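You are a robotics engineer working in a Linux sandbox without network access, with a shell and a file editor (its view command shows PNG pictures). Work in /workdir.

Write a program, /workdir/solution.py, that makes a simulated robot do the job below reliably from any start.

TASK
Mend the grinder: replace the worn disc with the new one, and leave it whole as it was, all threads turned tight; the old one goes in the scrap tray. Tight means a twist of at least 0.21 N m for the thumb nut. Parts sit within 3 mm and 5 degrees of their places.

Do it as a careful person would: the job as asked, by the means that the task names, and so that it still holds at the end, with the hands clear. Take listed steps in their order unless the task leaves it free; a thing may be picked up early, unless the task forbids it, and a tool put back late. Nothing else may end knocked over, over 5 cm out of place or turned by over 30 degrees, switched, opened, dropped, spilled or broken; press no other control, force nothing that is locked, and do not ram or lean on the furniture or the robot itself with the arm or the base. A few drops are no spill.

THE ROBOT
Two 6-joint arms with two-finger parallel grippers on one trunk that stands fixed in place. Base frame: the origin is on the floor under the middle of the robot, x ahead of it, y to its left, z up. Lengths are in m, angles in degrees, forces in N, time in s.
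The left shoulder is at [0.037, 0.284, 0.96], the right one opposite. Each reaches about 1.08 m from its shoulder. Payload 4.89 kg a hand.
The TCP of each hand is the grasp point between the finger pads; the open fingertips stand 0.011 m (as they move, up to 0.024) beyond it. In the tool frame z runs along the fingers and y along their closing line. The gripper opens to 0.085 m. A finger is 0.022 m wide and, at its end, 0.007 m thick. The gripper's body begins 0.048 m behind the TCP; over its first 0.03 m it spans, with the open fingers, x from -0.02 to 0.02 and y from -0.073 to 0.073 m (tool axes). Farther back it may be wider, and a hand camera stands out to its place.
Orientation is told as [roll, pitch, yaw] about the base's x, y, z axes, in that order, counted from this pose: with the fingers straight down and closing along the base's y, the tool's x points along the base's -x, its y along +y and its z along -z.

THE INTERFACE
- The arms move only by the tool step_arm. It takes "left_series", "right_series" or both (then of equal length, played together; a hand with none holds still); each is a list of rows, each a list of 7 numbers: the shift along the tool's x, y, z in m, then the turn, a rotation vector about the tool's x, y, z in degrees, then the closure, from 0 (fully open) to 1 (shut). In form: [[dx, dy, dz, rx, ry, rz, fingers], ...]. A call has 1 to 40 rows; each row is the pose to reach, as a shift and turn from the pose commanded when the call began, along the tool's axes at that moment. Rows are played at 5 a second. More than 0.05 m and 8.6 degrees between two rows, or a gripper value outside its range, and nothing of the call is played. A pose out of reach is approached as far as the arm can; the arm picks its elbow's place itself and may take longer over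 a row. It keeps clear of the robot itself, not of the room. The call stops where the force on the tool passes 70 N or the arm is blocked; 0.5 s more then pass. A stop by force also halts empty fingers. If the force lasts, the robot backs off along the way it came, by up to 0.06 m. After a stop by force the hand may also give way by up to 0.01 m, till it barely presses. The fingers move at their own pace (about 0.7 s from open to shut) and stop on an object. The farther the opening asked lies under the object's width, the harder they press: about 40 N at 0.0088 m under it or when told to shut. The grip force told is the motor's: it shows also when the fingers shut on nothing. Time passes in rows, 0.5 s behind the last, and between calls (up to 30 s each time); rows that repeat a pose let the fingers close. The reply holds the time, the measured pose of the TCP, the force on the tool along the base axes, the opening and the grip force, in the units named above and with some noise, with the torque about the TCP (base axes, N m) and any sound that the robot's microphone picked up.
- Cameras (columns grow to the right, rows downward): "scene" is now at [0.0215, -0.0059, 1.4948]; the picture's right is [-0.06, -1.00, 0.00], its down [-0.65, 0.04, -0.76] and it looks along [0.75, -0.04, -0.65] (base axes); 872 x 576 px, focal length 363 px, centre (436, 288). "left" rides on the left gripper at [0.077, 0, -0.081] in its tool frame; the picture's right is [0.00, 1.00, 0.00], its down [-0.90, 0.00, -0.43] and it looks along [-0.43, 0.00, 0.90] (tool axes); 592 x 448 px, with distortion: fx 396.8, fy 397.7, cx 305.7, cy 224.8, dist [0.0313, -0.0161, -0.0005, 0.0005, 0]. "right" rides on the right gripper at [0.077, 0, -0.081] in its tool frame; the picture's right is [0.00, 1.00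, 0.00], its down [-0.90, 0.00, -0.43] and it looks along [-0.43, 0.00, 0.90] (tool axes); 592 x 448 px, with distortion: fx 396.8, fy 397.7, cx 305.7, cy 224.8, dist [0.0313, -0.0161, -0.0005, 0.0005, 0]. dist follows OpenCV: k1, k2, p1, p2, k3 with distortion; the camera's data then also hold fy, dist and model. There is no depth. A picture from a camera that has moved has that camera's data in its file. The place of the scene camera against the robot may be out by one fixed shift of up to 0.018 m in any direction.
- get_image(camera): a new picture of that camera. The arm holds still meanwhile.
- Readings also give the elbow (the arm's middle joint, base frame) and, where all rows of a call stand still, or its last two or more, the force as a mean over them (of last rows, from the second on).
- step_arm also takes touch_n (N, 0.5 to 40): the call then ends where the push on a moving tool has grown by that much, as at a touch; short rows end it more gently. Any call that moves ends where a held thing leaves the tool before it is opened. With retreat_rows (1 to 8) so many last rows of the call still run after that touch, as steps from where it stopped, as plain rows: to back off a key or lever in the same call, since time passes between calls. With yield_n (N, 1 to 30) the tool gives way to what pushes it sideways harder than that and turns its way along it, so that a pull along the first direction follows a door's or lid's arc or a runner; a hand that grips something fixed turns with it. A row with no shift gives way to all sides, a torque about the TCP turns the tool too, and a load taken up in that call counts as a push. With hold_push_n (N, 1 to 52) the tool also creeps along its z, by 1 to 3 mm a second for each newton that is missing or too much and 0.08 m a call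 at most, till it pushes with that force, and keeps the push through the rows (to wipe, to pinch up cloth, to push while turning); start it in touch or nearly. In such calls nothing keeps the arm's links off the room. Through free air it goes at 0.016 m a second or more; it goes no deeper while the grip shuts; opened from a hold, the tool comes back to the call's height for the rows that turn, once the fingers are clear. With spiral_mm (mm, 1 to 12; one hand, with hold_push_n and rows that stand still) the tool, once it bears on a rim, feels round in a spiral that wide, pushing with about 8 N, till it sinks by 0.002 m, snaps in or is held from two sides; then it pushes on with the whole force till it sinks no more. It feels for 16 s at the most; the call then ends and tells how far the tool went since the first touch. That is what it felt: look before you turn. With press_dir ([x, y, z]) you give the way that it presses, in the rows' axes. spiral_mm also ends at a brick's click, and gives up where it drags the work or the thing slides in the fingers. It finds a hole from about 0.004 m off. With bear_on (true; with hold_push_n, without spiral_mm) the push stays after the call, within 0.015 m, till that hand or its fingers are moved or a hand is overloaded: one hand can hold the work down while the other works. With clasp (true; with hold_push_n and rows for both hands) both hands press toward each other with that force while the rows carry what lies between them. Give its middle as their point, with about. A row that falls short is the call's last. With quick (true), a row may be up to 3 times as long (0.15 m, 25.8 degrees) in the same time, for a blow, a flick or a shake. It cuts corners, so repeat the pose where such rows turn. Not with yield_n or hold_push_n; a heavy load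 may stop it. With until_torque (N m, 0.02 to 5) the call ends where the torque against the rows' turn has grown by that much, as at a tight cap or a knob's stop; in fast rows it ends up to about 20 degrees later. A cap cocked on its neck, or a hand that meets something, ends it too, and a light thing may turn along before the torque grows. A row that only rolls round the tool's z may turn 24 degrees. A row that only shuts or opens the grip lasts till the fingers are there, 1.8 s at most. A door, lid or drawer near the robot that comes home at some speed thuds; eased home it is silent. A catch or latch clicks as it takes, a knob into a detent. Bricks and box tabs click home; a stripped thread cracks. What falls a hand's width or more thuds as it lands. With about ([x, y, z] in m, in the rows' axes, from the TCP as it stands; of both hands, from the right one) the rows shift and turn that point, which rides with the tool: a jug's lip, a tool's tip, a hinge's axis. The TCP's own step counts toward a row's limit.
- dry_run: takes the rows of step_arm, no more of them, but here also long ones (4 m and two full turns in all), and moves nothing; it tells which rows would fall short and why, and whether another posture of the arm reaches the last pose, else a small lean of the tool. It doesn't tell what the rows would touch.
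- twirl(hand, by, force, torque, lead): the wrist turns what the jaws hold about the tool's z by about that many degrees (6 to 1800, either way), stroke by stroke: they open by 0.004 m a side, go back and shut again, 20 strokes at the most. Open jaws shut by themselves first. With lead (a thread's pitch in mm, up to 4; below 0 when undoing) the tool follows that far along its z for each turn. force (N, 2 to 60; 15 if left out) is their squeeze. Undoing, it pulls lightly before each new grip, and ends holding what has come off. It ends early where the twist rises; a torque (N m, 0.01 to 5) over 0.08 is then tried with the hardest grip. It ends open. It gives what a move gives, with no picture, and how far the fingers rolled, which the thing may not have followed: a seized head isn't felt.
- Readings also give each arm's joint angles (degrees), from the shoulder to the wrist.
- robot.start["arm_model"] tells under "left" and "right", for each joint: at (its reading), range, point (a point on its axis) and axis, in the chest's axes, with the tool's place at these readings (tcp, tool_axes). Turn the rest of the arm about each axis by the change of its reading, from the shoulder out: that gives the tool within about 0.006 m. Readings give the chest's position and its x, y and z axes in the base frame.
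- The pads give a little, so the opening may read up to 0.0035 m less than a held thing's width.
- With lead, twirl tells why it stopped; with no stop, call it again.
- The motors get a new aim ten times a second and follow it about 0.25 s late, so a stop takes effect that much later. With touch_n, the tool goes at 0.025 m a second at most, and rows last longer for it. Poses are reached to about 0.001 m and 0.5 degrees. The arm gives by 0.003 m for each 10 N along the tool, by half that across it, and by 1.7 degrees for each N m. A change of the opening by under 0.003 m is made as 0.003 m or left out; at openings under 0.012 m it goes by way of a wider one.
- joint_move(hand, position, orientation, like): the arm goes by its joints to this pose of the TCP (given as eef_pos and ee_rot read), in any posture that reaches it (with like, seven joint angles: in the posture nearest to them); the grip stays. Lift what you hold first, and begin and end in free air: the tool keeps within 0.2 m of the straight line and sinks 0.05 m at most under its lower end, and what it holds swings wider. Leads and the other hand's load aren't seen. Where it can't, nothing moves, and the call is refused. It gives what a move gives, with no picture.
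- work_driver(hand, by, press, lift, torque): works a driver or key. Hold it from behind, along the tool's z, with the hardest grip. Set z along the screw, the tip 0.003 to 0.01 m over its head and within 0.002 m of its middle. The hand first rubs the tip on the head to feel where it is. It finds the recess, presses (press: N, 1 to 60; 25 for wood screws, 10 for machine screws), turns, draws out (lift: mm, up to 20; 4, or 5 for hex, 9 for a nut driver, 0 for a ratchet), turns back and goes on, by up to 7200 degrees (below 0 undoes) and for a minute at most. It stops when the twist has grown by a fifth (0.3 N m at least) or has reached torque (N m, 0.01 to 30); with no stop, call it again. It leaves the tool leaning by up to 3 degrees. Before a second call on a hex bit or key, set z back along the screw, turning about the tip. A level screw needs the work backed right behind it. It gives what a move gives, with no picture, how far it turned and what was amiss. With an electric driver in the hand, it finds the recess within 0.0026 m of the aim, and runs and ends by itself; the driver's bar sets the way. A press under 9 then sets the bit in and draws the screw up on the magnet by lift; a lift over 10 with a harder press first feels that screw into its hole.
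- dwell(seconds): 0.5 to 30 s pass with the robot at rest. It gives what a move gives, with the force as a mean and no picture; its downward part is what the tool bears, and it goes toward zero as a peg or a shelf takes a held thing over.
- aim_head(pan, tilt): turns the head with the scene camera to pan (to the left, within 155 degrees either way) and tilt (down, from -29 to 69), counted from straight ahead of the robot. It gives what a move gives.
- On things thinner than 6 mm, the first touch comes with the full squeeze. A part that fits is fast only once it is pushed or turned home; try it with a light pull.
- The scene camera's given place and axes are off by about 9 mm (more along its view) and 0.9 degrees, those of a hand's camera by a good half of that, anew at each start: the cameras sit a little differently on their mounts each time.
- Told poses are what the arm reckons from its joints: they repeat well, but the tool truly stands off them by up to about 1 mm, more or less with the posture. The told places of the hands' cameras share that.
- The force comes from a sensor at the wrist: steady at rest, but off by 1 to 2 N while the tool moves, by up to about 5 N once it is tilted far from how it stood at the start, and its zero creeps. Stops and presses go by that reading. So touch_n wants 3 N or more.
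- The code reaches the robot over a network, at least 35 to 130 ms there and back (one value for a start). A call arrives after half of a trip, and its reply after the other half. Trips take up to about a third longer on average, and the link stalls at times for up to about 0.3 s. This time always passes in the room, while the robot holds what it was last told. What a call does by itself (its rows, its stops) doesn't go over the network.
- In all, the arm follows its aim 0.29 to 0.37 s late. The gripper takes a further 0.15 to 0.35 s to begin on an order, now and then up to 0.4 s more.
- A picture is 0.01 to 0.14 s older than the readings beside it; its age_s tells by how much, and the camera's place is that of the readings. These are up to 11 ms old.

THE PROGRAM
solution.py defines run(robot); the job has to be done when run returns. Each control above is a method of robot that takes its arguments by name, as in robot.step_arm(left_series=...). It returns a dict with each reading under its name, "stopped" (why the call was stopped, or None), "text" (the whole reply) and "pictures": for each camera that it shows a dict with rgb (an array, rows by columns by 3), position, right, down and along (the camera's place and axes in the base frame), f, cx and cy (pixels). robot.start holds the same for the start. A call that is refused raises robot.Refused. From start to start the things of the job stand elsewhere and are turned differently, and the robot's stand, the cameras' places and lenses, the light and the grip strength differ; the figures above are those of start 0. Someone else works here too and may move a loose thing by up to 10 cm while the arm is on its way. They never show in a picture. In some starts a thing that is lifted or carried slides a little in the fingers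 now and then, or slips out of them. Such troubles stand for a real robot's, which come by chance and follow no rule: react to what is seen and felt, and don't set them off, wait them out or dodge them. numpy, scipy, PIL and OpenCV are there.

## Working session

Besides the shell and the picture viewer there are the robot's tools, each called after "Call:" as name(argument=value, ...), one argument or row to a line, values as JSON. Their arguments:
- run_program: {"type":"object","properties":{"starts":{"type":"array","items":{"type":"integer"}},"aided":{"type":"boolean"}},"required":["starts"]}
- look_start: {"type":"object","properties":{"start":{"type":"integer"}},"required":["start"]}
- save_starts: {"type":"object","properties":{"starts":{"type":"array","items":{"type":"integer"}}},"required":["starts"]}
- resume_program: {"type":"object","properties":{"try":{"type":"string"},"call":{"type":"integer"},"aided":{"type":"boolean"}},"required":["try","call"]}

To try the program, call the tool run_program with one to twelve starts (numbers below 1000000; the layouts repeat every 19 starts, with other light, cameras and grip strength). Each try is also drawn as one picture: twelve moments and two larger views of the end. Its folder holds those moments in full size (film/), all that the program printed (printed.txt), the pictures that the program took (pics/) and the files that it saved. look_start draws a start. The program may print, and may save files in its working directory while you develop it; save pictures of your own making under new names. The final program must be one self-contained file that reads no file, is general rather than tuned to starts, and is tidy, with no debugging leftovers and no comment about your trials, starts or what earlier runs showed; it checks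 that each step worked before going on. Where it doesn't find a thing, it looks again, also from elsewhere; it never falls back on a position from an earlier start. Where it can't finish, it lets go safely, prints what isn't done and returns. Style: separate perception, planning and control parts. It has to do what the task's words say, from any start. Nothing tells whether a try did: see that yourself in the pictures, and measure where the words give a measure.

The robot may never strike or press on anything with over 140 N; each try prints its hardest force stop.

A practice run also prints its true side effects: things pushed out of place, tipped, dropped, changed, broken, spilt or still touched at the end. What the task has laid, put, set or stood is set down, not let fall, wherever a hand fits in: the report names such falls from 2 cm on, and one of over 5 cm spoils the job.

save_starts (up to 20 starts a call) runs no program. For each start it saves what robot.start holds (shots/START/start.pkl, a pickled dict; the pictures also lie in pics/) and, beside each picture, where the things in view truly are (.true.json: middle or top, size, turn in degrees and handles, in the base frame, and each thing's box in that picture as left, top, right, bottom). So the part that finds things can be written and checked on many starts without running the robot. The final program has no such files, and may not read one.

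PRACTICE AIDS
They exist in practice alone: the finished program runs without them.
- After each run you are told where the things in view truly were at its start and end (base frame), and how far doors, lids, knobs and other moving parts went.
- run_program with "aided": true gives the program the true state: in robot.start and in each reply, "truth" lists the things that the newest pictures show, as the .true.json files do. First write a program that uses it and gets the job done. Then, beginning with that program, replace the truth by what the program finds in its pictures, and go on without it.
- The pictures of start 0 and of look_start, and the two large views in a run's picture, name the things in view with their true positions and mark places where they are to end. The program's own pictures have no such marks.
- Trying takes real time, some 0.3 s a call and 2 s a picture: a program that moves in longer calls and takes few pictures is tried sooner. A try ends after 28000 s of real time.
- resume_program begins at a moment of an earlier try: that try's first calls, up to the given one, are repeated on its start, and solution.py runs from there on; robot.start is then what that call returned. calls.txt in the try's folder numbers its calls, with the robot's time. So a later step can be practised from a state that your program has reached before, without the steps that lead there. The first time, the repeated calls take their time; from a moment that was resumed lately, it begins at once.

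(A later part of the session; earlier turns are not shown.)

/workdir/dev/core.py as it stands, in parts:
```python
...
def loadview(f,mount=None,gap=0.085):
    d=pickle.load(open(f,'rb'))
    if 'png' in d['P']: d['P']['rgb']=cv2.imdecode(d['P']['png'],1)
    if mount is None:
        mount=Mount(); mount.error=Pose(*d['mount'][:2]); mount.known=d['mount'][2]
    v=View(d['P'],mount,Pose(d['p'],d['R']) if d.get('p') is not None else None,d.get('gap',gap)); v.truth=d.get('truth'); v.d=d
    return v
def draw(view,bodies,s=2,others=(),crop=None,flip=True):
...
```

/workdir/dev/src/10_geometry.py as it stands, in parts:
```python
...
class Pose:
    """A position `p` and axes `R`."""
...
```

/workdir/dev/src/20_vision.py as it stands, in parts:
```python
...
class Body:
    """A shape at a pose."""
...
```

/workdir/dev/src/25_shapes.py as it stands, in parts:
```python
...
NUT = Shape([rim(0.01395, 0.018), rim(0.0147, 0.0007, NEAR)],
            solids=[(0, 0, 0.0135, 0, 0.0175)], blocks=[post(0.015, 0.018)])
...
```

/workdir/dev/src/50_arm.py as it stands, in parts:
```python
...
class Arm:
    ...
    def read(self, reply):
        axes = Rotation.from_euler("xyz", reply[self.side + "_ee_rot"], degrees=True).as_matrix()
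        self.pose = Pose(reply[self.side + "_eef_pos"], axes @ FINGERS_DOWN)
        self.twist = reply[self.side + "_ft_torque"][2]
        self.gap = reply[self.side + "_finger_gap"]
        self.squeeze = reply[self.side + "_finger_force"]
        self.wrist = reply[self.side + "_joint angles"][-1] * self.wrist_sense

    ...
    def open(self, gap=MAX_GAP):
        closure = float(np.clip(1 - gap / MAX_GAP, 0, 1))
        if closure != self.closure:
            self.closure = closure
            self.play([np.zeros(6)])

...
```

```bash
cd /workdir && cat dev/src/60*
```

```text
# ---------------------------------------------------------------------------
# Control: getting about and looking
# ---------------------------------------------------------------------------

class Scout:
    """Moves the empty hands and the head to find and measure things."""

    WHOLE_VIEWS = ((0, 0, 0.27), (-45, 10, 0.26), (-70, 30, 0.24), (0, 38, 0.24), (70, 30, 0.24),
                   (45, 10, 0.26), (0, 15, 0.22))
    CLOSE_VIEWS = ((0, 0.0), (-70, 0.0), (-135, 0.0), (-60, 0.06), (0, 0.07), (65, 0.0), (120, 0.0), (60, 0.04))

    def __init__(self, robot, bench):
        self.robot, self.bench = robot, bench
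        self.arms = {side: Arm(robot, side) for side in ("left", "right")}
        self.head_mount = Mount()
        self.grinder_poses = {}

    def go(self, arm, pose):
        """Take an empty hand to a pose, over all things and with the other hand out of the way."""
        for other in self.arms.values():
            if other is not arm and pose is not arm.home:
                self.go_home(other)
        arm.travel(*route(self.bench, arm.aim, pose, hand_underside(arm.gap), 0.02, 0.06), rest=3)

    def go_home(self, arm):
        if norm(arm.aim.p - arm.home.p) > 0.01:
            self.go(arm, arm.home)

    def look_round(self, pan=0, tilt=45):
        self.robot.aim_head(pan=pan, tilt=tilt)
        return View(self.robot.get_image(camera="scene")["pictures"]["scene"], self.head_mount)

    def survey(self):
        """Find the grinder, calibrate the cameras on it, and find what lies beside it."""
        bench = self.bench
        for arm in self.arms.values():
            arm.open()
            arm.travel(arm.home)
        for pan, tilt in ((0, 45), (25, 40), (-25, 40), (0, 58)):
            scene = self.look_round(pan, tilt)
            bench.guard.pose = Pose([0.8, 0, TABLE_GUESS + FLANGE_HEIGHT])
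            if detect(scene, bench.guard, 0.4, rise_spread=0.02):
                break
        else:
            raise Stuck("the grinder is nowhere to be seen")
        glimpse = bench.guard.pose.p
        for side in sorted(self.arms, key=lambda side: -norm(glimpse - SHOULDER[side])):
            self.study_whole(self.arms[side])
        for part in (bench.worn, bench.washer):
            part.pose = bench.grinder.pose * part.seat
        self.head_mount.error = Pose(scene.told.R.T @ (bench.guard.pose.p - glimpse))
        table = bench.grinder.pose.raised(-FLANGE_HEIGHT)
        bench.bare_table = BareTable(scene, table)
        for thing in (bench.new, bench.tray):
            thing.pose = table
            if search(scene, thing, 0.6, allowed=self.vacant(thing)) < 2 * LEAST_SCORE:
                self.hunt(thing)

    def study_whole(self, arm):
        """Calibrate a hand's camera on the assembled grinder."""
        bench = self.bench
        for swing in (0, 15, -15):
            arm.travel(self.overlook(arm, swing, 0, 0.3), rest=3)
            if detect(arm.look(), bench.guard, 0.1, rises=np.linspace(-0.04, 0.04, 11), rise_spread=0.01):
                views = []
                for yaw, lean, distance in self.WHOLE_VIEWS:
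                    if pose := self.overlook(arm, yaw + swing, lean, distance):
                        arm.travel(pose, rest=3)
                        views.append(arm.look())
                if calibrate(views, bench.guard, bench.nut, bench.feeder):
                    break
        else:
            raise Stuck(f"the {arm.side} camera can't make out the grinder")
        bench.grinder.pose = self.grinder_poses[arm.side] = grinder_pose(bench.guard, bench.nut, bench.feeder)
        arm.travel(arm.home)

    def overlook(self, arm, yaw, lean, distance):
        """A viewpoint on the assembled grinder, with the fingers higher than the feeder."""
        guard = self.bench.guard.pose.p
        pose = viewpoint(arm.side, guard + [0.025, 0, 0.057], distance, yaw, lean)
        pose = pose and pose.at_height(max(pose.p[2], guard[2] + 0.165))
        return pose if pose and reaches(arm.side, pose) else None

    def feel_height(self, arm):
        """Touch the top of the nut, which fixes all heights on the grinder."""
        bench = self.bench
        top = bench.grinder.pose.p + UP * (bench.nut.seat.p[2] + NUT_HEIGHT + finger_tip(0))
        self.go(arm, Pose(top + UP * 0.025, attitude()))
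        arm.shut()
        touched = arm.touches(arm.aim.at_height(top[2] - 0.006), force=3.0, pace=0.003)
        rise = arm.pose.p[2] - top[2]
        arm.travel(arm.aim.raised(0.02))
        if not touched or abs(rise) > 0.005:
            raise Mishap("the nut wasn't felt where it was seen")
        bench.grinder.pose = bench.grinder.pose.raised(rise)

    def study_spindle(self, arm, shape, rise_spread):
        """Look at the spindle from close by and all round, to fix its axis for this hand and camera."""
        bench, views = self.bench, []
        target = Body(shape, bench.grinder.pose)
        arm.open(0.07)
        for yaw, rise in self.CLOSE_VIEWS:
            poses = (Pose(target.pose.p + UP * (0.09 + rise), attitude(yaw, lean)) for lean in LEANS)
            if pose := next((pose for pose in poses if reaches(arm.side, pose)), None):
                self.go(arm, pose)
                views.append(arm.look())
        fit(views, [target], [Unknown(arm.mount, np.divide(MOUNT_SPREADS, 3), "error"),
                              Unknown(target, [0.002, 0.002, rise_spread, 0, 0, 0])],
            reaches=(7, 5, 4, 3, 2, 1.5, 1.5))
        if target.support < LEAST_SUPPORT:
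            raise Mishap("the spindle isn't plain to see")
        bench.grinder.pose = self.grinder_poses[arm.side] = target.pose

    def vacant(self, thing):
        """A test for places that no other thing takes up."""
        def test(places):
            return self.bench.heights(places, but=thing, margin=0.0) < places[:, 2] + 0.006
        return test

    def look_at(self, arm, point, distance):
        for yaw in (0.0, heading(point - SHOULDER[arm.side])):
            if pose := viewpoint(arm.side, point, distance, yaw):
                self.go(arm, pose)
                return arm.look()
        return None

    def nearer_arm(self, point):
        return min(self.arms.values(), key=lambda arm: norm(point - SHOULDER[arm.side]))

    def sees(self, arm, thing, span=0.025, **options):
        """Look closely at where a thing should be. True if it is there."""
        size = np.abs(thing.shape.points).max(axis=0)
        view = self.look_at(arm, thing.pose.p + UP * size[2], 0.14 + size[:2].max())
        return view is not None and detect(view, thing, span, self.bench.things(but=thing), **options)

    def locate(self, arm, thing):
        """Measure a thing from close by, after a hunt for it if it isn't where it was."""
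        for _ in range(4):
            before = thing.pose.p
            if not self.sees(arm, thing):
                self.hunt(thing)
            elif norm(thing.pose.p - before) < 0.015:
                return
        raise Mishap("a thing can't be made out from close by")

    def hunt(self, thing):
        """Look for a thing from above, in wider and wider rings round where it was."""
        bench, last = self.bench, thing.pose
        hops = sorted(product((0, -0.15, 0.15), (0, -0.2, 0.2, -0.4, 0.4, -0.6, 0.6)), key=norm)
        for hop in hops:
            place = np.array([*(last.p[:2] + hop), bench.table])
            x, y, _ = bench.grinder.pose.inverse().apply(place)
            if -0.2 < x < 0.2 and abs(y) < 0.7:
                arm = self.nearer_arm(place)
                thing.pose = last
                view = self.look_at(arm, place, 0.32)
                thing.pose = upright(place, last.yaw)
                if view and detect(view, thing, 0.16, bench.things(but=thing), allowed=self.vacant(thing)):
                    return
        thing.pose = last
        raise Stuck(f"the {thing.name} is nowhere to be found")


# ---------------------------------------------------------------------------
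# Control: handling the parts
# ---------------------------------------------------------------------------

class Hold:
    """A part in a hand; `held` is its pose in the tool's frame."""

    def __init__(self, bench, arm, part, held):
        self.bench, self.arm, self.part, self.held = bench, arm, part, held

    @property
    def firm(self):
        width = self.part.grip.width
        return self.arm.closure == 1 and max(width - 0.0045, 0.0015) < self.arm.gap < width + 0.0025

    def check(self):
        """Make sure that the fingers still have the part, and note where that is."""
        self.part.pose = self.arm.pose * self.held
        if not self.firm:
            raise Mishap(f"the {self.part.name} isn't in the fingers")

    def measure(self):
        """See how the part sits in the fingers. True if it could be made out."""
        self.check()
        view = self.arm.look()
        self.part.pose = view.tool * self.held
        seen = measure_held(view, self.part, ())
        self.held = view.tool.inverse() * self.part.pose
        return seen

    def tool_at(self, place):
        return place * self.held.inverse()

    def above(self, place):
        """The tool pose that holds the part just clear of all that is at the place."""
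        under = self.bench.heights(place.apply(self.part.underside), but=self.part).max()
        return self.tool_at(place.at_height(max(under, place.p[2]) + 0.008))

    def lift(self):
        snagged = self.arm.touches(self.arm.aim.at_height(self.above(self.part.pose).p[2]), 12.0, 0.005)
        self.check()
        if snagged:
            raise Mishap(f"the {self.part.name} is caught")

    def carry(self, place):
        """Take the part to just above the place, and line it up there."""
        arm, part = self.arm, self.part
        points = np.vstack([hand_underside(arm.gap), self.held.apply(part.underside)])
        way = route(self.bench, arm.aim, self.above(place), points, 0.014, 0.035, but=part)
        arm.travel(*way[:-1])
        self.measure()
        arm.travel(self.above(place), rest=3)
        self.check()

    def lower(self, place):
        """Go down till the part bears. Returns how much higher than the place it then is."""
        self.arm.touches(self.tool_at(place).raised(-0.005), pace=0.003)
        self.check()
        return self.part.pose.p[2] - place.p[2]

    def seat(self, place):
        """Put the part on to the spindle, the post or the bowl."""
        for _ in range(3):
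            self.carry(place)
            high = self.lower(place)
            for _ in range(3):
                if high > 0.0018:
                    self.arm.feel_for_hole()
                    self.check()
                    high = self.part.pose.p[2] - place.p[2]
            if high <= 0.0018:
                return
            self.lift()
        raise Mishap(f"the {self.part.name} won't go home")

    def release(self):
        self.arm.open(self.part.grip.opening)
        self.arm.travel(self.arm.aim.raised(self.part.height + 0.015), rest=0)


class Fitter:
    """Takes parts off and puts them on, trying again where a step goes wrong."""

    TRIES = 6
    STROKE = 144
    TIGHT, TIGHT_ENOUGH = 0.32, 0.26

    def __init__(self, robot):
        self.bench = Bench()
        self.scout = Scout(robot, self.bench)
        self.arms = self.scout.arms
        self.hold = None

    @property
    def sides(self):
        """Both sides, that of the hand nearer to the grinder first."""
        return sorted(self.arms, key=lambda side: norm(self.bench.grinder.pose.p - SHOULDER[side]))

    def persist(self, step, *arguments):
        for _ in range(self.TRIES):
            try:
                return step(*arguments)
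            except Mishap as mishap:
                print(f"Trying again: {mishap}.")
                trouble = mishap
                self.free_hand()
        raise Stuck(str(trouble))

    def free_hand(self):
        """After a mishap, set down what is still held and open the fingers."""
        hold, self.hold = self.hold, None
        if hold is None:
            return
        arm, part = hold.arm, hold.part
        if hold.firm:
            arm.touches(arm.aim.at_height(self.bench.table), pace=0.005)
            part.pose = arm.pose * hold.held
        arm.open(part.grip.opening)
        arm.move(arm.aim.raised(0.05), pace=0.01)
        arm.roll(-arm.wrist)

    def seat_of(self, part, side):
        return self.scout.grinder_poses[side] * part.seat

    def pick(self, part, planner):
        """Take up a part with the first hand for which `planner` finds a grip. Returns the plan."""
        plan = min(filter(None, map(planner, self.sides)), default=None,
                   key=lambda plan: plan.cost + 4 * (plan.side != self.sides[0]))
        self.scout.locate(self.arms[plan.side] if plan else self.scout.nearer_arm(part.pose.p), part)
        plan = plan and planner(plan.side)
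        if not plan:
            raise Mishap(f"there is no grip on the {part.name}")
        arm, hold = self.arms[plan.side], Hold(self.bench, self.arms[plan.side], part, plan.held)
        arm.open(part.grip.opening)
        self.scout.go(arm, hold.tool_at(part.pose).raised(part.grip.high - part.grip.low + 0.012))
        if not detect(arm.look(), part, 0.003, self.bench.things(but=part), rise_spread=0.0002):
            raise Mishap(f"the {part.name} has been moved")
        self.hold = hold
        if arm.touches(hold.tool_at(part.pose)):
            raise Mishap(f"the fingers met something on their way to the {part.name}")
        if part is self.bench.nut and self.bench.on_spindle(part):
            self.unscrew()
        else:
            arm.shut()
        self.hold.measure()
        self.hold.lift()
        return plan

    def let_go(self):
        self.hold.release()
        self.hold = None

    def park(self, part):
        """Set a part down on a bare place of the table."""
        bench, shunned = self.bench, []

        def planner(side):
            place = parking_place(bench, side, part)
            return place and plan_grip(bench, side, part, place)

        plan = self.pick(part, planner)
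        place = plan.goal
        while True:
            self.hold.carry(place)
            if abs(self.hold.lower(place)) < 0.0035:
                break
            self.hold.lift()
            shunned.append(place.p)
            place = parking_place(bench, plan.side, part, shunned)
            if place is None:
                raise Mishap(f"there is no room for the {part.name}")
        self.let_go()
        part.pose = upright(part.pose.p, part.pose.yaw).at_height(bench.table)
        if not self.scout.sees(self.arms[plan.side], part):
            raise Mishap(f"the {part.name} isn't where it was set down")

    def scrap(self, part):
        """Lay a part in the scrap tray."""
        bench, scout = self.bench, self.scout
        scout.locate(scout.nearer_arm(bench.tray.pose.p), bench.tray)
        plan = self.pick(part, lambda side: plan_grip(bench, side, part, bench.tray.pose.raised(TRAY_FLOOR)))
        arm, place = self.arms[plan.side], plan.goal
        self.hold.carry(place)
        self.hold.lower(place)
        self.let_go()
        if not (scout.sees(arm, bench.tray) and scout.sees(arm, part) and bench.in_tray(part)):
            raise Mishap(f"the {part.name} isn't in the tray")

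    def mount(self, part):
        """Put a part in its place on the grinder."""
        plan = self.pick(part, lambda side: plan_grip(self.bench, side, part, self.seat_of(part, side)))
        self.hold.seat(plan.goal)
        self.let_go()
        self.confirm(part, plan.side)

    def confirm(self, part, side):
        """Look whether a part sits in its place."""
        seat = part.pose = self.seat_of(part, side) * part.sag
        seen = self.scout.sees(self.arms[side], part, span=0.001, rise_spread=0.0003)
        if not seen or norm(part.pose.p - seat.p) > 0.0028:
            raise Mishap(f"the {part.name} doesn't sit in its place")

    def regrip_nut(self, wrist, rise):
        """Let go of the nut, turn the wrist to this angle, and take the nut again,
        which should have gone up by `rise`. Returns the twist read with open fingers."""
        hold, arm, nut = self.hold, self.hold.arm, self.bench.nut
        seat = self.seat_of(nut, arm.side)
        arm.open(nut.grip.opening)
        arm.roll(wrist - arm.wrist)
        hold.held = nut.grip.pose(0).inverse()
        nut.pose = upright([*seat.p[:2], max(nut.pose.p[2] + rise, seat.p[2])], arm.aim.yaw + 180)
        arm.travel(hold.tool_at(nut.pose))
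        zero = arm.twist
        fit([arm.look()], [nut], [Unknown(nut, [0.0003, 0.0003, 0.002, 0, 0, 0])], reaches=(5, 3, 2, 1.5))
        height = nut.pose.p[2]
        arm.shut()
        hold.check()
        nut.pose = nut.pose.at_height(height)
        return zero

    def nut_is_free(self):
        """Try the held nut with a light pull."""
        arm = self.hold.arm
        return not arm.touches(arm.aim.raised(0.005), force=6.0, pace=0.0025)

    def unscrew(self):
        """Turn the nut off its thread, stroke by stroke; it stays in the fingers."""
        arm, rise = self.hold.arm, 0.0
        for _ in range(18):
            self.regrip_nut(self.STROKE, rise)
            arm.roll(-2 * self.STROKE, PITCH)
            if self.nut_is_free():
                arm.roll(-arm.wrist)
                return
            rise = PITCH * 2 * self.STROKE / 360
        raise Stuck("the thumb nut won't come off")

    def start_nut(self, side):
        """Set the nut on the spindle and turn it till its thread has taken."""
        nut = self.bench.nut
        place = self.seat_of(nut, side).raised(THREAD)
        plan = self.pick(nut, lambda hand: hand == side and plan_grip(self.bench, side, nut, place, (0,), 90.0))
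        arm = self.hold.arm
        self.hold.seat(plan.goal)
        axis, angle = Pose(place.p), self.STROKE - arm.wrist
        arm.move(*(axis * upright(-UP * (0.001 + PITCH * turned / 360), -turned) * axis.inverse() * arm.aim
                   for turned in np.arange(0, angle, 8)))
        self.hold.check()
        if self.nut_is_free():
            raise Mishap("the thumb nut's thread didn't take")

    def screw_on(self):
        """Put the nut on and turn it tight."""
        side, nut = self.sides[0], self.bench.nut
        self.start_nut(side)
        arm, rise = self.hold.arm, 0.0
        for _ in range(18):
            self.regrip_nut(-self.STROKE, rise)
            rise = -PITCH * 2 * self.STROKE / 360
            if not arm.roll(2 * self.STROKE, PITCH, until_torque=0.12):
                rise = 0.0
                if self.tighten():
                    self.let_go()
                    arm.roll(-arm.wrist)
                    return self.confirm(nut, side)
        raise Stuck("the thumb nut won't go tight")

    def tighten(self):
        """Turn the nut in small steps, reading the twist after each. True once it is tight."""
        arm = self.hold.arm
        zero, twists = self.regrip_nut(-60.0, 0.0), []
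        for _ in range(50):
            arm.roll(1.2 if twists and twists[-1] > 0.08 else 2.5, PITCH)
            twists.append(arm.twist - zero)
            if twists[-1] > self.TIGHT:
                break
        print(f"The thumb nut took a twist of {max(twists):.2f} N m.")
        return max(twists) > self.TIGHT_ENOUGH

    def true_up(self):
        """With the guard off, measure the spindle exactly."""
        arm = self.arms[self.sides[0]]
        self.scout.feel_height(arm)
        self.scout.study_spindle(arm, OPEN_GRINDER, 0.0)
        for part in (self.bench.worn, self.bench.washer, self.bench.nut):
            part.pose = self.seat_of(part, arm.side)

    def stand_clear(self):
        self.free_hand()
        for arm in self.arms.values():
            self.scout.go_home(arm)


# ---------------------------------------------------------------------------
# The job
# ---------------------------------------------------------------------------

def run(robot):
    fitter = Fitter(robot)
    bench = fitter.bench
    steps = [
        ("find the grinder, the new disc and the tray", fitter.scout.survey),
        ("take the drip feeder off", fitter.park, bench.feeder),
        ("take the splash guard off", fitter.park, bench.guard),
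        ("measure the spindle", fitter.true_up),
        ("take the thumb nut off", fitter.park, bench.nut),
        ("take the clamp washer off", fitter.park, bench.washer),
        ("lay the worn disc in the scrap tray", fitter.scrap, bench.worn),
        ("put the new disc on", fitter.mount, bench.new),
        ("put the clamp washer on", fitter.mount, bench.washer),
        ("screw the thumb nut tight", fitter.screw_on),
        ("put the splash guard on", fitter.mount, bench.guard),
        ("put the drip feeder on", fitter.mount, bench.feeder),
    ]
    for index, (_, *step) in enumerate(steps):
        try:
            fitter.persist(*step)
        except (Stuck, Mishap, robot.Refused) as trouble:
            print(f"Stopped: {trouble}. Not done: {'; '.join(left[0] for left in steps[index:])}.")
            break
    else:
        print("The grinder is whole again with the new disc, and the worn one is in the scrap tray.")
    fitter.stand_clear()
```

```bash
cd /workdir && cat dev/dbg.py dev/core.py dev/data.py dev/lg.sh dev/mis.sh dev/mk.sh dev/held.py dev/ed.py; ls runs; df -h /workdir | tail -1; nproc; free -g
```

```text
# ===== development hooks (not part of the program) =====
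import pickle, traceback, time as _time
np.set_printoptions(precision=1,suppress=True,linewidth=200)
_LOG=open('log.txt','w'); _S=dict(n=0,t=0,truth={},calls=0)
def log(*a):
    print('%6.1f #%d'%(_S['t'],_S['calls']),*a,file=_LOG); _LOG.flush()
def save(view,name,reply=None):
    P=dict(png=cv2.imencode('.png',view.rgb)[1],position=view.told.p,right=view.told.R[:,0],down=view.told.R[:,1],along=view.told.R[:,2],f=view.focal[0],fy=view.focal[1],cx=view.centre[0],cy=view.centre[1],dist=view.dist)
    pickle.dump(dict(P=P,p=None if view.tool is None else view.tool.p,R=None if view.tool is None else view.tool.R,gap=view.gap,mount=(view.mount.error.p,view.mount.error.R,view.mount.known),truth=list(_S['truth'].values())),open(name+'.pkl','wb'))
class _Spy:
    def __init__(s,r): s.r=r; s.start=r.start; s.Refused=r.Refused
    def __getattr__(s,k):
        f=getattr(s.r,k)
        def g(**kw):
            r=f(**kw); _S['calls']+=1; _S['t']=r.get('time',_S['t'])
            if k=='get_image': _S['truth']={t['name']:t for t in r.get('truth',[])}
            if k=='step_arm':
                side='left' if 'left_series' in kw else 'right'
                extra=[l for l in r['text'].split('\n') if not l.startswith(('left','right','time','chest','head','stopped in'))]
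                rows=kw[side+'_series']
                if len(rows)==1 and 1<rows[0][5]<3 and rows[0][6]==1: log('   twist',r[side+'_ft_torque'][2])
                if r['stopped'] or extra: log('   .',side,np.array(r[side+'_eef_pos'])*1e3,'gap',r[side+'_finger_gap'],'F',r[side+'_ft_force'],{a:b for a,b in kw.items() if 'series' not in a and a!='press_dir'},(r['stopped'] or '').replace('the force on the tool changed by as much as was asked','touch')[11:110],extra or '')
            return r
        return g
def true_foot(body):
    t=_S['truth'].get(body.name)
    if not t: return None
    c=np.array(t['centre'],float); h={'drip feeder':0.0305,'splash guard':0.02,'thumb nut':0.009,'clamp washer':0.0045,'scrap tray':0.014}.get(body.name,0.012)
    off=np.array([0.0195,-0.005,h]) if body.name=='drip feeder' else np.array([0,0,h])
    return c-body.pose.R@off,t
def cmp(body):
    s='%s p%s yaw %.1f tilt %.1f s%.2f'%(body.name,body.pose.p*1e3,body.pose.yaw,body.pose.tilt,body.support)
    tf=true_foot(body)
    if tf: s+=' | err %s true yaw %s tilt %s'%((body.pose.p-tf[0])*1e3,tf[1]['yaw'],tf[1].get('tilt'))
    return s
_vi=View.__init__
def _view_init(s,*a,**k):
    _vi(s,*a,**k); _S['n']+=1; s.n=_S['n']; save(s,'v%03d'%s.n)
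View.__init__=_view_init
_search=search
def search(view,body,*a,**k):
    r=_search(view,body,*a,**k); _S['score']=r; return r
_detect=detect
def detect(view,body,*a,**k):
    t=_time.process_time(); r=_detect(view,body,*a,**k)
    if body.name: log('  detect v%d'%view.n,r,'score %.2f'%_S['score'],cmp(body),'%.1fs'%(_time.process_time()-t))
    return r
_mh=measure_held
def measure_held(view,part,*a):
    b=part.pose; t=_time.process_time(); r=_mh(view,part,*a); d=b.inverse()*part.pose
    log('  held v%d'%view.n,r,cmp(part),'change',d.p*1e3,turn_vector(d.R),'%.1fs'%(_time.process_time()-t)); return r
def alltruth(scout):
    for cam in ('scene',*[k for k,a in scout.arms.items() if norm(a.aim.p-a.home.p)>0.02]):
        scout.robot.get_image(camera=cam)
        log('   TRUTH',cam,'; '.join('%s %s y%s t%s'%(k,np.round(np.array(t.get('centre',t.get('top')))*1e3).astype(int).tolist(),t.get('yaw'),t.get('tilt')) for k,t in _S['truth'].items()))
def _wrap(cls,name,after=None):
    f=getattr(cls,name)
    def g(s,*a,**k):
        log(name,*[getattr(x,'name',None) or getattr(x,'side',None) or (x.p*1e3 if isinstance(x,Pose) else x if isinstance(x,(int,float,str)) else '') for x in a])
        try: r=f(s,*a,**k)
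        except Mishap as e:
            log('  MISHAP in',name,e)
            if name in ('park','scrap','mount','screw_on'): alltruth(s.scout)
            raise
        if after: log('  ->',after(s,r,*a))
        return r
    setattr(cls,name,g)
_m=lambda s,r,arm,*a:'mount %s %s grinder %s yaw %.2f'%(arm.mount.error.p*1e3,np.round(turn_vector(arm.mount.error.R),2).tolist(),s.bench.grinder.pose.p*1e3,s.bench.grinder.pose.yaw)
_wrap(Scout,'study_whole',lambda s,r,arm:_m(s,r,arm)+' supp %.2f %.2f %.2f'%(s.bench.guard.support,s.bench.nut.support,s.bench.feeder.support))
_wrap(Scout,'study_spindle',_m); _wrap(Scout,'feel_height',_m); _wrap(Scout,'hunt')
for _n in ('park','scrap','mount','screw_on','free_hand','tighten'): _wrap(Fitter,_n)
_wrap(Fitter,'pick',lambda s,r,*a:'%s lean %.0f yaw %.0f goal %s yaw %.0f'%(r.side,180-r.held.tilt,(a[0].pose*r.held.inverse()).yaw+180,r.goal.p*1e3,r.goal.yaw))
_rg=Fitter.regrip_nut
def _regrip(s,*a):
    r=_rg(s,*a); log('  regrip',cmp(s.bench.nut),'zero',r); return r
Fitter.regrip_nut=_regrip
_wrap(Hold,'lower',lambda s,r,*a:'high %.1f'%(r*1e3)); _wrap(Hold,'seat',lambda s,r,*a:cmp(s.part))
_run=run
def run(robot):
    try: _run(_Spy(robot))
    except Exception: print(traceback.format_exc()[-900:]); log(traceback.format_exc())
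import os,glob
_d=os.path.dirname(os.path.abspath(__file__))
for _f in sorted(glob.glob(_d+'/src/*.py')): exec(compile(open(_f).read(),_f,'exec'))
import pickle
def loadview(f,mount=None,gap=0.085):
    d=pickle.load(open(f,'rb'))
    if 'png' in d['P']: d['P']['rgb']=cv2.imdecode(d['P']['png'],1)
    if mount is None:
        mount=Mount(); mount.error=Pose(*d['mount'][:2]); mount.known=d['mount'][2]
    v=View(d['P'],mount,Pose(d['p'],d['R']) if d.get('p') is not None else None,d.get('gap',gap)); v.truth=d.get('truth'); v.d=d
    return v
def draw(view,bodies,s=2,others=(),crop=None,flip=True):
    im=cv2.resize(view.rgb[:,:,::-1],None,fx=s,fy=s,interpolation=cv2.INTER_CUBIC)
    allp=[]
    for b in bodies:
        m=Matches(view,b,[*bodies,*others],1.5)
        if not len(m.local): continue
        px=view.project(b.pose.apply(m.local)); e=m.errors(); allp.append(px)
        for p,w,ee in zip(px,m.weights,e):
            c=(0,255,0) if (w>0.2 and abs(ee)<1) else (0,0,255)
            cv2.circle(im,tuple(np.round(((p+0.5)*s-0.5)*16).astype(int)),16,c,-1,cv2.LINE_AA,4)
    if crop and allp:
        c=(np.vstack(allp).min(0)+np.vstack(allp).max(0))/2*s
        im=cv2.getRectSubPix(im,(crop,crop),(float(round(c[0]))+.5,float(round(c[1]))+.5))
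    return im[::-1,::-1].copy() if flip else im
exec(open('/workdir/dev/core.py').read().replace('__file__','"/workdir/dev/core.py"'))
import re,sys,time
sys.path.insert(0,'/workdir/dev'); from mont import mont
np.set_printoptions(precision=1,suppress=True,linewidth=200)
num=lambda s:np.array(s.split(),float)
H={'drip feeder':0.0305,'splash guard':0.02,'thumb nut':0.009,'clamp washer':0.0045,'scrap tray':0.014}
def cases(kind,name,runs):
    for f in sorted(sum([glob.glob(f'/workdir/runs/{a}_start*/log.txt') for a in runs],[])):
        dz=0
        for l in open(f):
            m=re.search(r'-> mount .* grinder \[(.*?)\]',l)
            if m: dz=num(m[1])[2]/1e3-.802
            m=re.search(kind+r' v(\d+) (\w+) (?:score \S+ )?'+name+r' p\[(.*?)\] yaw (\S+) tilt (\S+) s(\S+) \| err \[(.*?)\] true yaw (\S+) tilt (\S+)',l)
            if m:
                p=(num(m[3])-num(m[7]))/1e3
                if name=='clamp washer' and abs(p[2]-.8265)<1e-4: p[2]=.826
                if name=='clamp washer' and abs(p[2]-.7395)<1e-4: p[2]=.74
                yield f[:-7]+'v%03d.pkl'%int(m[1]),p+[0,0,dz],float(m[4]),float(m[9]) if m[9]!='None' else 0
#!/bin/bash
sed -e 's/; the commanded pose now lies.*//' -e 's/ true yaw/ T/' -e "s/{'touch_n': /{t/" "$1/log.txt" | cut -c1-${2:-190}
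#!/bin/bash
# context of the first N mishaps of a run
dev/lg.sh runs/$1 ${4:-210} | grep -v "TRUTH scene\| free_hand\| lower \| seat \| pick \|regrip\|twist" | awk '/MISHAP/{if(m)next; m=1; print; next} {m=0; print}' | grep -B${2:-4} -A1 -m ${3:-2} MISHAP
#!/bin/bash
cd /workdir; cat dev/src/*.py "$@" > solution.py; python3 -m py_compile solution.py
import re,sys,glob,numpy as np
np.set_printoptions(precision=1,suppress=True)
num=lambda s:np.array(s.split(),float)
from collections import defaultdict
D=defaultdict(list)
for f in sorted(sum([glob.glob(f'runs/{a}_start*/log.txt') for a in sys.argv[1:]],[])):
    for l in open(f):
        m=re.search(r'held v(\d+) (\w+) ([a-z ]+) p\[(.*?)\] yaw (\S+) tilt (\S+) s(\S+) \| err \[(.*?)\] true yaw (\S+) tilt (\S+) change \[(.*?)\] \[(.*?)\]',l)
        if m:
            e,c,r=num(m[8]),num(m[11]),num(m[12]); D[m[3]].append(np.r_[e,float(m[7])])
            if (np.abs(c).max()>1.8 or np.abs(r).max()>3.5 or m[2]=='False' or np.abs(e).max()>2):
                print(f[5:-8],'v'+m[1],m[2][0],m[3],'s',m[7],'err',e,'tilt',m[6],m[10],'change',c,r)
for k,v in D.items(): v=np.array(v); print(k,len(v),'mean',v.mean(0)[:3],'sd',v.std(0)[:3],'supp %.2f min %.2f'%(v[:,3].mean(),v[:,3].min()))
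def sub(f,a,b):
    import glob
    p=glob.glob('/workdir/dev/src/'+f+'*')[0] if not f.endswith('dbg.py') else '/workdir/dev/dbg.py'
    s=open(p).read(); assert s.count(a)==1,(f,s.count(a),a); open(p,'w').write(s.replace(a,b))
002_start0
003_start0
004_start0
005_start0
006_start0
007_start0
007_start10
007_start2
007_start7
007_start9
008_start0
008_start10
008_start2
008_start7
008_start9
009_start0
010_start0
011_start0
012_start0
013_start0
014_start0
015_start0
016_start0
017_start0
018_start0
018_start2
019_start0
019_start2
020_start1
020_start3
020_start4
020_start5
020_start6
020_start7
021_start10
021_start11
021_start12
021_start13
021_start14
021_start15
021_start16
021_start17
021_start5
021_start6
021_start8
021_start9
/dev/vda        252G  3.3G   78G   4% /
2
               total        used        free      shared  buff/cache   available
Mem:               3           0           3           0           0           3
Swap:              0           0           0
```

```bash
cd /workdir && ls runs/021_start12 | head -20; dev/lg.sh runs/021_start12 220 | sed -n 1,140p
```

```text
calls.txt
film
film.png
log.txt
pics
printed.txt
solution.py
v001.pkl
v002.pkl
v003.pkl
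v004.pkl
v005.pkl
v006.pkl
v007.pkl
v008.pkl
v009.pkl
v010.pkl
v011.pkl
v012.pkl
v013.pkl
   7.5 #4   detect v1 True score 0.75 splash guard p[802.2 -71.  803. ] yaw 0.0 tilt 0.0 s0.85 | err [  2.2 -21.    1. ] T -90.0 tilt 0 0.3s
   7.5 #4 study_whole left
  13.6 #6   detect v2 True score 0.64 splash guard p[802.3 -50.5 796.6] yaw 0.0 tilt 0.0 s0.85 | err [ 2.3 -0.5 -5.4] T -90.0 tilt 0 0.7s
  37.6 #19   -> mount [-0.7  0.6 -5.9] [0.05, 0.19, 0.31] grinder [799.6 -50.1 802.1] yaw -0.00 supp 0.93 0.89 0.97
  37.6 #19 study_whole right
  42.6 #21   detect v9 True score 0.61 splash guard p[796.  -50.  809.7] yaw 0.0 tilt 0.0 s0.81 | err [-4.   0.   7.7] T -90.0 tilt 0 0.7s
  65.8 #34   -> mount [ 0.5 -1.1  9. ] [-0.17, -0.1, 0.15] grinder [799.9 -49.8 801.5] yaw -0.29 supp 0.91 0.84 0.95
  65.8 #34 park drip feeder
  65.8 #34 pick drip feeder 
  74.6 #36   detect v16 True score 0.75 drip feeder p[845.9 -50.  858.1] yaw -0.3 tilt 1.9 s0.95 | err [-0.6 -0.  -0.8] T -90.0 tilt 2 0.2s
  79.1 #39   detect v17 True score 0.68 drip feeder p[845.7 -49.5 858. ] yaw -0.3 tilt 1.9 s0.86 | err [-0.8  0.5 -0.8] T -90.0 tilt 2 0.5s
  84.0 #42   held v18 True drip feeder p[845.8 -49.3 858.5] yaw -0.4 tilt 1.8 s0.59 | err [-0.6  0.9 -0.4] T -90.0 tilt 2 change [ 0.3  0.4 -0.1] [-0.4  0.1  0. ] 1.4s
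  87.9 #43   -> right lean 10 yaw 360 goal [ 797.8 -469.8  739.5] yaw -0
  93.9 #45   held v19 True drip feeder p[ 797.9 -469.6  773.7] yaw -0.3 tilt 0.4 s0.71 | err [-0.7  1.2  0.3] T -90.0 tilt 1 change [0.1 0.2 0. ] [ 0.1 -0.1  0. ] 1.1s
  96.8 #46 lower [ 797.8 -469.8  739.5]
  98.4 #47    . right [ 847.  -470.6  772.9] gap 0.02 F [0.1, 0.6, 1.8] {t4.0} row 5 (right hand): touch
  98.4 #47   -> high 0.5
 103.5 #51   detect v20 True score 0.75 drip feeder p[ 798.2 -469.6  739.5] yaw -0.7 tilt 0.0 s0.94 | err [-0.4  0.2 -1. ] T -91.0 tilt 0 0.2s
 103.5 #51 park splash guard
 103.5 #51 pick splash guard 
 109.9 #53   detect v21 True score 0.71 splash guard p[799.7 -49.6 801.7] yaw 0.0 tilt 0.0 s0.96 | err [-0.3  0.4 -0.3] T -90.0 tilt 0 0.1s
 113.9 #56   detect v22 True score 0.57 splash guard p[799.9 -49.4 801.9] yaw 0.0 tilt 0.0 s0.95 | err [-0.1  0.6 -0.1] T -90.0 tilt 0 0.1s
 117.9 #59   held v23 True splash guard p[799.9 -49.4 802. ] yaw 0.1 tilt 0.3 s0.92 | err [-0.2  0.7  0. ] T -90.0 tilt 0 change [0.2 0.6 0.3] [ 0.  -0.4  0. ] 0.0s
 121.2 #60   -> right lean 0 yaw 0 goal [ 717.2 -589.4  739.5] yaw -0
 128.2 #62   held v24 True splash guard p[ 716.4 -589.7  775.5] yaw 0.1 tilt 0.2 s0.93 | err [-0.6  0.4  0.5] T -90.0 tilt 0 change [-0.1 -0.1  0.4] [-0.1 -0.1  0. ] 0.0s
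 129.9 #63 lower [ 717.2 -589.4  739.5]
 131.6 #64    . right [ 717.3 -635.6  791.9] gap 0.0048 F [-0.1, 0.4, 0.8] {t4.0} row 5 (right hand): touch
 131.6 #64   -> high 0.8
 136.4 #68   detect v25 True score 0.70 splash guard p[ 717.  -589.9  739.9] yaw 0.1 tilt 0.0 s0.99 | err [ 0.   0.1 -0.1] T -89.0 tilt 0 0.1s
 136.4 #68 feel_height right
 148.4 #71    . right [800.7 -50.2 877. ] gap 0.0 F [0.1, 0.3, 1.3] {t3.0} row 11 (right hand): touch
 149.8 #72   -> mount [ 0.5 -1.1  9. ] [-0.17, -0.1, 0.15] grinder [799.9 -49.8 801.8] yaw -0.29
 149.8 #72 study_spindle right  0.0
 178.9 #89   -> mount [-0.3 -1.4  8.9] [-0.34, -0.0, 0.2] grinder [799.9 -50.2 801.8] yaw -0.29
 178.9 #89 park thumb nut
 178.9 #89 pick thumb nut 
 182.6 #91   detect v34 True score 0.63 thumb nut p[800.  -50.2 835. ] yaw -0.3 tilt 0.0 s0.81 | err [-0.  -0.2  0. ] T -90.0 tilt 0 0.2s
 186.3 #94   detect v35 False score 0.61 thumb nut p[800.  -50.2 835. ] yaw -0.3 tilt 0.0 s0.43 | err [-0.  -0.2  0. ] T -90.0 tilt 0 0.1s
 186.3 #94   MISHAP in pick the thumb nut has been moved
 186.3 #94   MISHAP in park the thumb nut has been moved
 186.3 #95    TRUTH scene new disc [761, 145, 752] y39.0 t0; clamp washer [800, -50, 831] y-90.0 t0; splash guard [717, -590, 760] y-89.0 t0; drip feeder [818, -475, 771] y-91.0 t0; thumb nut [800, -50, 844] y-90.0 t0; w
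 186.3 #96    TRUTH right new disc [761, 145, 752] y39.0 t0; clamp washer [800, -50, 831] y-90.0 t0; splash guard [717, -590, 760] y-89.0 t0; drip feeder [818, -475, 771] y-91.0 t0; thumb nut [800, -50, 844] y-90.0 t0; w
 186.3 #96 free_hand
 186.3 #96 park thumb nut
 186.3 #96 pick thumb nut 
 188.8 #98   detect v36 False score 0.63 thumb nut p[800.  -50.2 835. ] yaw -0.3 tilt 0.0 s0.38 | err [-0.  -0.2  0. ] T -90.0 tilt 0 0.2s
 188.8 #98 hunt thumb nut
 191.7 #100   detect v37 False score 0.35 thumb nut p[800.  -50.2 739.8] yaw -0.3 tilt 0.0 s0.29 | err [ -0.   -0.2 -95.2] T -90.0 tilt 0 0.9s
 196.1 #102   detect v38 True score 0.51 thumb nut p[ 717.3 -103.8  739.8] yaw -0.3 tilt 0.0 s0.52 | err [-82.7 -53.8 -95.2] T -90.0 tilt 0 1.1s
 200.7 #104   detect v39 False score 0.26 thumb nut p[ 717.3 -103.8  739.8] yaw -0.3 tilt 0.0 s0.24 | err [-82.7 -53.8 -95.2] T -90.0 tilt 0 0.1s
 200.7 #104 hunt thumb nut
 203.5 #106   detect v40 True score 0.43 thumb nut p[717.  -98.5 739.8] yaw -0.3 tilt 0.0 s0.55 | err [-83.  -48.5 -95.2] T -90.0 tilt 0 0.8s
 207.7 #108   detect v41 False score 0.26 thumb nut p[717.  -98.5 739.8] yaw -0.3 tilt 0.0 s0.24 | err [-83.  -48.5 -95.2] T -90.0 tilt 0 0.2s
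 207.7 #108 hunt thumb nut
 210.7 #110   detect v42 True score 0.40 thumb nut p[718.2 -98.8 739.8] yaw -0.3 tilt 0.0 s0.48 | err [-81.8 -48.8 -95.2] T -90.0 tilt 0 0.8s
 214.9 #112   detect v43 False score 0.27 thumb nut p[718.2 -98.8 739.8] yaw -0.3 tilt 0.0 s0.21 | err [-81.8 -48.8 -95.2] T -90.0 tilt 0 0.2s
 214.9 #112 hunt thumb nut
 217.8 #114   detect v44 True score 0.42 thumb nut p[ 717.9 -100.3  739.8] yaw -0.3 tilt 0.0 s0.52 | err [-82.1 -50.3 -95.2] T -90.0 tilt 0 0.8s
 217.8 #114   MISHAP in pick a thing can't be made out from close by
 217.8 #114   MISHAP in park a thing can't be made out from close by
 217.8 #115    TRUTH scene new disc [761, 145, 752] y39.0 t0; clamp washer [800, -50, 831] y-90.0 t0; splash guard [717, -590, 760] y-89.0 t0; drip feeder [818, -475, 771] y-91.0 t0; thumb nut [800, -50, 844] y-90.0 t0; 
 217.8 #116    TRUTH right new disc [761, 145, 752] y39.0 t0; clamp washer [800, -50, 831] y-90.0 t0; splash guard [717, -590, 760] y-89.0 t0; drip feeder [818, -475, 771] y-91.0 t0; thumb nut [800, -50, 844] y-90.0 t0; 
 217.8 #116 free_hand
 217.8 #116 park thumb nut
 217.8 #116 pick thumb nut 
 222.4 #118   detect v45 False score 0.27 thumb nut p[ 717.9 -100.3  739.8] yaw -0.3 tilt 0.0 s0.22 | err [-82.1 -50.3 -95.2] T -90.0 tilt 0 0.1s
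 222.4 #118 hunt thumb nut
 225.2 #120   detect v46 True score 0.43 thumb nut p[ 718.3 -100.9  739.8] yaw -0.3 tilt 0.0 s0.50 | err [-81.7 -50.9 -95.2] T -90.0 tilt 0 0.8s
 229.4 #122   detect v47 False score 0.28 thumb nut p[ 718.3 -100.9  739.8] yaw -0.3 tilt 0.0 s0.22 | err [-81.7 -50.9 -95.2] T -90.0 tilt 0 0.1s
 229.4 #122 hunt thumb nut
 232.2 #124   detect v48 False score 0.41 thumb nut p[ 718.3 -100.9  739.8] yaw -0.3 tilt 0.0 s0.45 | err [-81.7 -50.9 -95.2] T -90.0 tilt 0 0.9s
 236.6 #126   detect v49 False score 0.34 thumb nut p[ 868.3 -100.9  739.8] yaw -0.3 tilt 0.0 s0.28 | err [ 68.3 -50.9 -95.2] T -90.0 tilt 0 0.8s
 241.9 #128   detect v50 False score 0.39 thumb nut p[ 718.3 -300.9  739.8] yaw -0.3 tilt 0.0 s0.44 | err [ -81.7 -250.9  -95.2] T -90.0 tilt 0 1.1s
 255.6 #131   detect v51 False score 0.35 thumb nut p[718.3  99.1 739.8] yaw -0.3 tilt 0.0 s0.33 | err [-81.7 149.1 -95.2] T -90.0 tilt 0 0.8s
 270.1 #134   detect v52 False score 0.35 thumb nut p[ 868.3 -300.9  739.8] yaw -0.3 tilt 0.0 s0.37 | err [  68.3 -250.9  -95.2] T -90.0 tilt 0 1.3s
 286.0 #137   detect v53 False score 0.35 thumb nut p[868.3  99.1 739.8] yaw -0.3 tilt 0.0 s0.34 | err [ 68.3 149.1 -95.2] T -90.0 tilt 0 0.7s
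 299.0 #140   detect v54 False score 0.45 thumb nut p[ 718.3 -500.9  739.8] yaw -0.3 tilt 0.0 s0.25 | err [ -81.7 -450.9  -95.2] T -90.0 tilt 0 0.8s
 309.6 #143   detect v55 False score 0.18 thumb nut p[718.3 299.1 739.8] yaw -0.3 tilt 0.0 s0.25 | err [-81.7 349.1 -95.2] T -90.0 tilt 0 1.0s
 321.9 #146   detect v56 True score 0.39 thumb nut p[ 852.7 -472.3  739.8] yaw -0.3 tilt 0.0 s0.49 | err [  52.7 -422.3  -95.2] T -90.0 tilt 0 0.9s
 325.4 #148   detect v57 False score 0.25 thumb nut p[ 852.7 -472.3  739.8] yaw -0.3 tilt 0.0 s0.21 | err [  52.7 -422.3  -95.2] T -90.0 tilt 0 0.1s
 325.4 #148 hunt thumb nut
 328.3 #150   detect v58 False score 0.38 thumb nut p[ 852.7 -472.3  739.8] yaw -0.3 tilt 0.0 s0.38 | err [  52.7 -422.3  -95.2] T -90.0 tilt 0 1.1s
 333.0 #152   detect v59 False score 0.46 thumb nut p[ 702.7 -472.3  739.8] yaw -0.3 tilt 0.0 s0.38 | err [ -97.3 -422.3  -95.2] T -90.0 tilt 0 0.9s
 338.4 #154   detect v60 False score 0.30 thumb nut p[ 852.7 -672.3  739.8] yaw -0.3 tilt 0.0 s0.39 | err [  52.7 -622.3  -95.2] T -90.0 tilt 0 0.9s
 345.4 #156   detect v61 True score 0.37 thumb nut p[ 798.4 -154.   739.8] yaw -0.3 tilt 0.0 s0.47 | err [  -1.6 -104.   -95.2] T -90.0 tilt 0 1.0s
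 350.2 #158   detect v62 False score 0.25 thumb nut p[ 798.4 -154.   739.8] yaw -0.3 tilt 0.0 s0.47 | err [  -1.6 -104.   -95.2] T -90.0 tilt 0 0.2s
 350.2 #158 hunt thumb nut
 353.0 #160   detect v63 False score 0.44 thumb nut p[ 798.4 -154.   739.8] yaw -0.3 tilt 0.0 s0.25 | err [  -1.6 -104.   -95.2] T -90.0 tilt 0 0.9s
 357.4 #162   detect v64 True score 0.53 thumb nut p[717.9 -97.5 739.8] yaw -0.3 tilt 0.0 s0.51 | err [-82.1 -47.5 -95.2] T -90.0 tilt 0 1.0s
 357.4 #162   MISHAP in pick a thing can't be made out from close by
 357.4 #162   MISHAP in park a thing can't be made out from close by
 357.4 #163    TRUTH scene new disc [761, 145, 752] y39.0 t0; clamp washer [800, -50, 831] y-90.0 t0; splash guard [717, -590, 760] y-89.0 t0; drip feeder [818, -475, 771] y-91.0 t0; thumb nut [800, -50, 844] y-90.0 t0; 
 357.4 #164    TRUTH right new disc [761, 145, 752] y39.0 t0; clamp washer [800, -50, 831] y-90.0 t0; splash guard [717, -590, 760] y-89.0 t0; drip feeder [818, -475, 771] y-91.0 t0; thumb nut [800, -50, 844] y-90.0 t0; 
 357.4 #164 free_hand
 357.4 #164 park thumb nut
 357.4 #164 pick thumb nut 
 363.0 #166   detect v65 False score 0.27 thumb nut p[717.9 -97.5 739.8] yaw -0.3 tilt 0.0 s0.25 | err [-82.1 -47.5 -95.2] T -90.0 tilt 0 0.2s
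 363.0 #166 hunt thumb nut
 365.9 #168   detect v66 True score 0.41 thumb nut p[ 717.7 -100.5  739.8] yaw -0.3 tilt 0.0 s0.53 | err [-82.3 -50.5 -95.2] T -90.0 tilt 0 0.9s
 370.1 #170   detect v67 False score 0.27 thumb nut p[ 717.7 -100.5  739.8] yaw -0.3 tilt 0.0 s0.24 | err [-82.3 -50.5 -95.2] T -90.0 tilt 0 0.2s
 370.1 #170 hunt thumb nut
 373.0 #172   detect v68 True score 0.41 thumb nut p[ 717.8 -100.2  739.8] yaw -0.3 tilt 0.0 s0.48 | err [-82.2 -50.2 -95.2] T -90.0 tilt 0 1.0s
 377.3 #174   detect v69 False score 0.28 thumb nut p[ 717.8 -100.2  739.8] yaw -0.3 tilt 0.0 s0.26 | err [-82.2 -50.2 -95.2] T -90.0 tilt 0 0.2s
 377.3 #174 hunt thumb nut
 380.2 #176   detect v70 True score 0.40 thumb nut p[ 718.  -100.   739.8] yaw -0.3 tilt 0.0 s0.50 | err [-82.  -50.  -95.2] T -90.0 tilt 0 0.9s
 383.4 #177    . right [ 728.6 -100.6  829.7] gap 0.0465 F [-1.5, -0.2, 3.4] {} row 8 (right hand): the force on the tool passed its limit at 70 N (the readings are from after the ['stops so far: 1, the hardest at 70 N']
 383.4 #177   MISHAP in pick the right arm was stopped on its way
 383.4 #177   MISHAP in park the right arm was stopped on its way
 383.4 #178    TRUTH scene new disc [761, 145, 752] y39.0 t0; clamp washer [800, -50, 831] y-90.0 t0; thumb nut [800, -50, 844] y-90.0 t0; worn disc [800, -50, 814] y-90.0 t0; lap scrap [744, -246, 744] y-89.0 tNone; scr
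 383.4 #179    TRUTH right new disc [761, 145, 752] y39.0 t0; worn disc [800, -50, 814] y-90.0 t0; lap scrap [744, -246, 744] y-89.0 tNone; scrap tray [744, -246, 754] y-89.0 t0; leaflet [1085, -267, 873] y-108.0 t0
 383.4 #179 free_hand
 383.4 #179 park thumb nut
 383.4 #179 pick thumb nut 
 385.5 #180    . right [727.8 -99.8 829.4] gap 0.0465 F [-0.7, -0.1, 4.7] {} row 5 (right hand): the force on the tool passed its limit at 70 N (the readings are from after the ['stops so far: 2, the hardest at 70 N']
 385.5 #180   MISHAP in pick the right arm was stopped on its way
 385.5 #180   MISHAP in park the right arm was stopped on its way
 385.5 #181    TRUTH scene new disc [761, 145, 752] y39.0 t0; worn disc [800, -50, 814] y-90.0 t0; lap scrap [744, -246, 744] y-89.0 tNone; scrap tray [744, -246, 754] y-89.0 t0; leaflet [1085, -267, 873] y-108.0 t0
 385.5 #182    TRUTH right new disc [761, 145, 752] y39.0 t0; worn disc [800, -50, 814] y-90.0 t0; lap scrap [744, -246, 744] y-89.0 tNone; scrap tray [744, -246, 754] y-89.0 t0; leaflet [1085, -267, 873] y-108.0 t0
 385.5 #182 free_hand
 385.5 #182 park thumb nut
 385.5 #182 pick thumb nut 
 387.5 #183    . right [728.3 -99.6 829.4] gap 0.0465 F [0.3, -0.5, 2.7] {} row 5 (right hand): the force on the tool passed its limit at 70 N (the readings are from after the ['stops so far: 3, the hardest at 70 N']
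 387.5 #183   MISHAP in pick the right arm was stopped on its way
 387.5 #183   MISHAP in park the right arm was stopped on its way
 387.5 #184    TRUTH scene new disc [761, 145, 752] y39.0 t0; worn disc [800, -50, 814] y-90.0 t0; lap scrap [744, -246, 744] y-89.0 tNone; scrap tray [744, -246, 754] y-89.0 t0; leaflet [1085, -267, 873] y-108.0 t0
 387.5 #185    TRUTH right new disc [761, 145, 752] y39.0 t0; worn disc [800, -50, 814] y-90.0 t0; lap scrap [744, -246, 744] y-89.0 tNone; scrap tray [744, -246, 754] y-89.0 t0; leaflet [1085, -267, 873] y-108.0 t0
 387.5 #185 free_hand
 387.5 #185 free_hand
 395.3 #186    . right [ 420.8 -548.5 1052.4] gap 0.0465 F [0.6, 0.4, -0.3] {}  ['stops so far: 3, the hardest at 70 N']
```

```bash
cd /workdir && cat dev/mont.py && cat > /tmp/a1.py <<'E'
exec(open('/workdir/dev/data.py').read())
ims=[]
for run,n in [('021_start12',34),('021_start12',35),('021_start12',36),('021_start10',35),('021_start11',35),('021_start8',88)]:
    v=loadview(f'/workdir/runs/{run}/v{n:03d}.pkl')
    t={t['name']:t for t in v.truth}
    if 'thumb nut' in t and n!=88:
        b=Body(NUT,Pose(np.array(t['thumb nut']['centre'])-[0,0,.009]))
        ims.append(draw(v,[b],s=3,crop=500))
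    else: ims.append(cv2.resize(v.rgb[::-1,::-1,::-1],(500,500)))
cv2.imwrite('/tmp/a1.png',np.vstack([np.hstack(ims[:3]),np.hstack(ims[3:])]))
E
python3 /tmp/a1.py
```

```text
import sys,cv2,numpy as np,pickle
def load(f):
    if f.endswith('.pkl'):
        P=pickle.load(open(f,'rb'))['P']
        return (cv2.imdecode(P['png'],1) if 'png' in P else P['rgb'])[:,:,::-1].copy()
    return cv2.imread(f)
def mont(ims,cols,s=1.0):
    h,w=ims[0].shape[:2]
    ims=[cv2.resize(i,(int(w*s),int(h*s)),interpolation=cv2.INTER_CUBIC if s>1 else cv2.INTER_AREA) for i in ims]
    while len(ims)%cols: ims.append(np.zeros_like(ims[0]))
    return np.vstack([np.hstack(ims[k:k+cols]) for k in range(0,len(ims),cols)])
if __name__=='__main__':
    out,cols,s=sys.argv[1],int(sys.argv[2]),float(sys.argv[3])
    cv2.imwrite(out,mont([load(f)[::-1,::-1].copy() if ('scene' not in f and 'film' not in f) else load(f) for f in sys.argv[4:]],cols,s))
```

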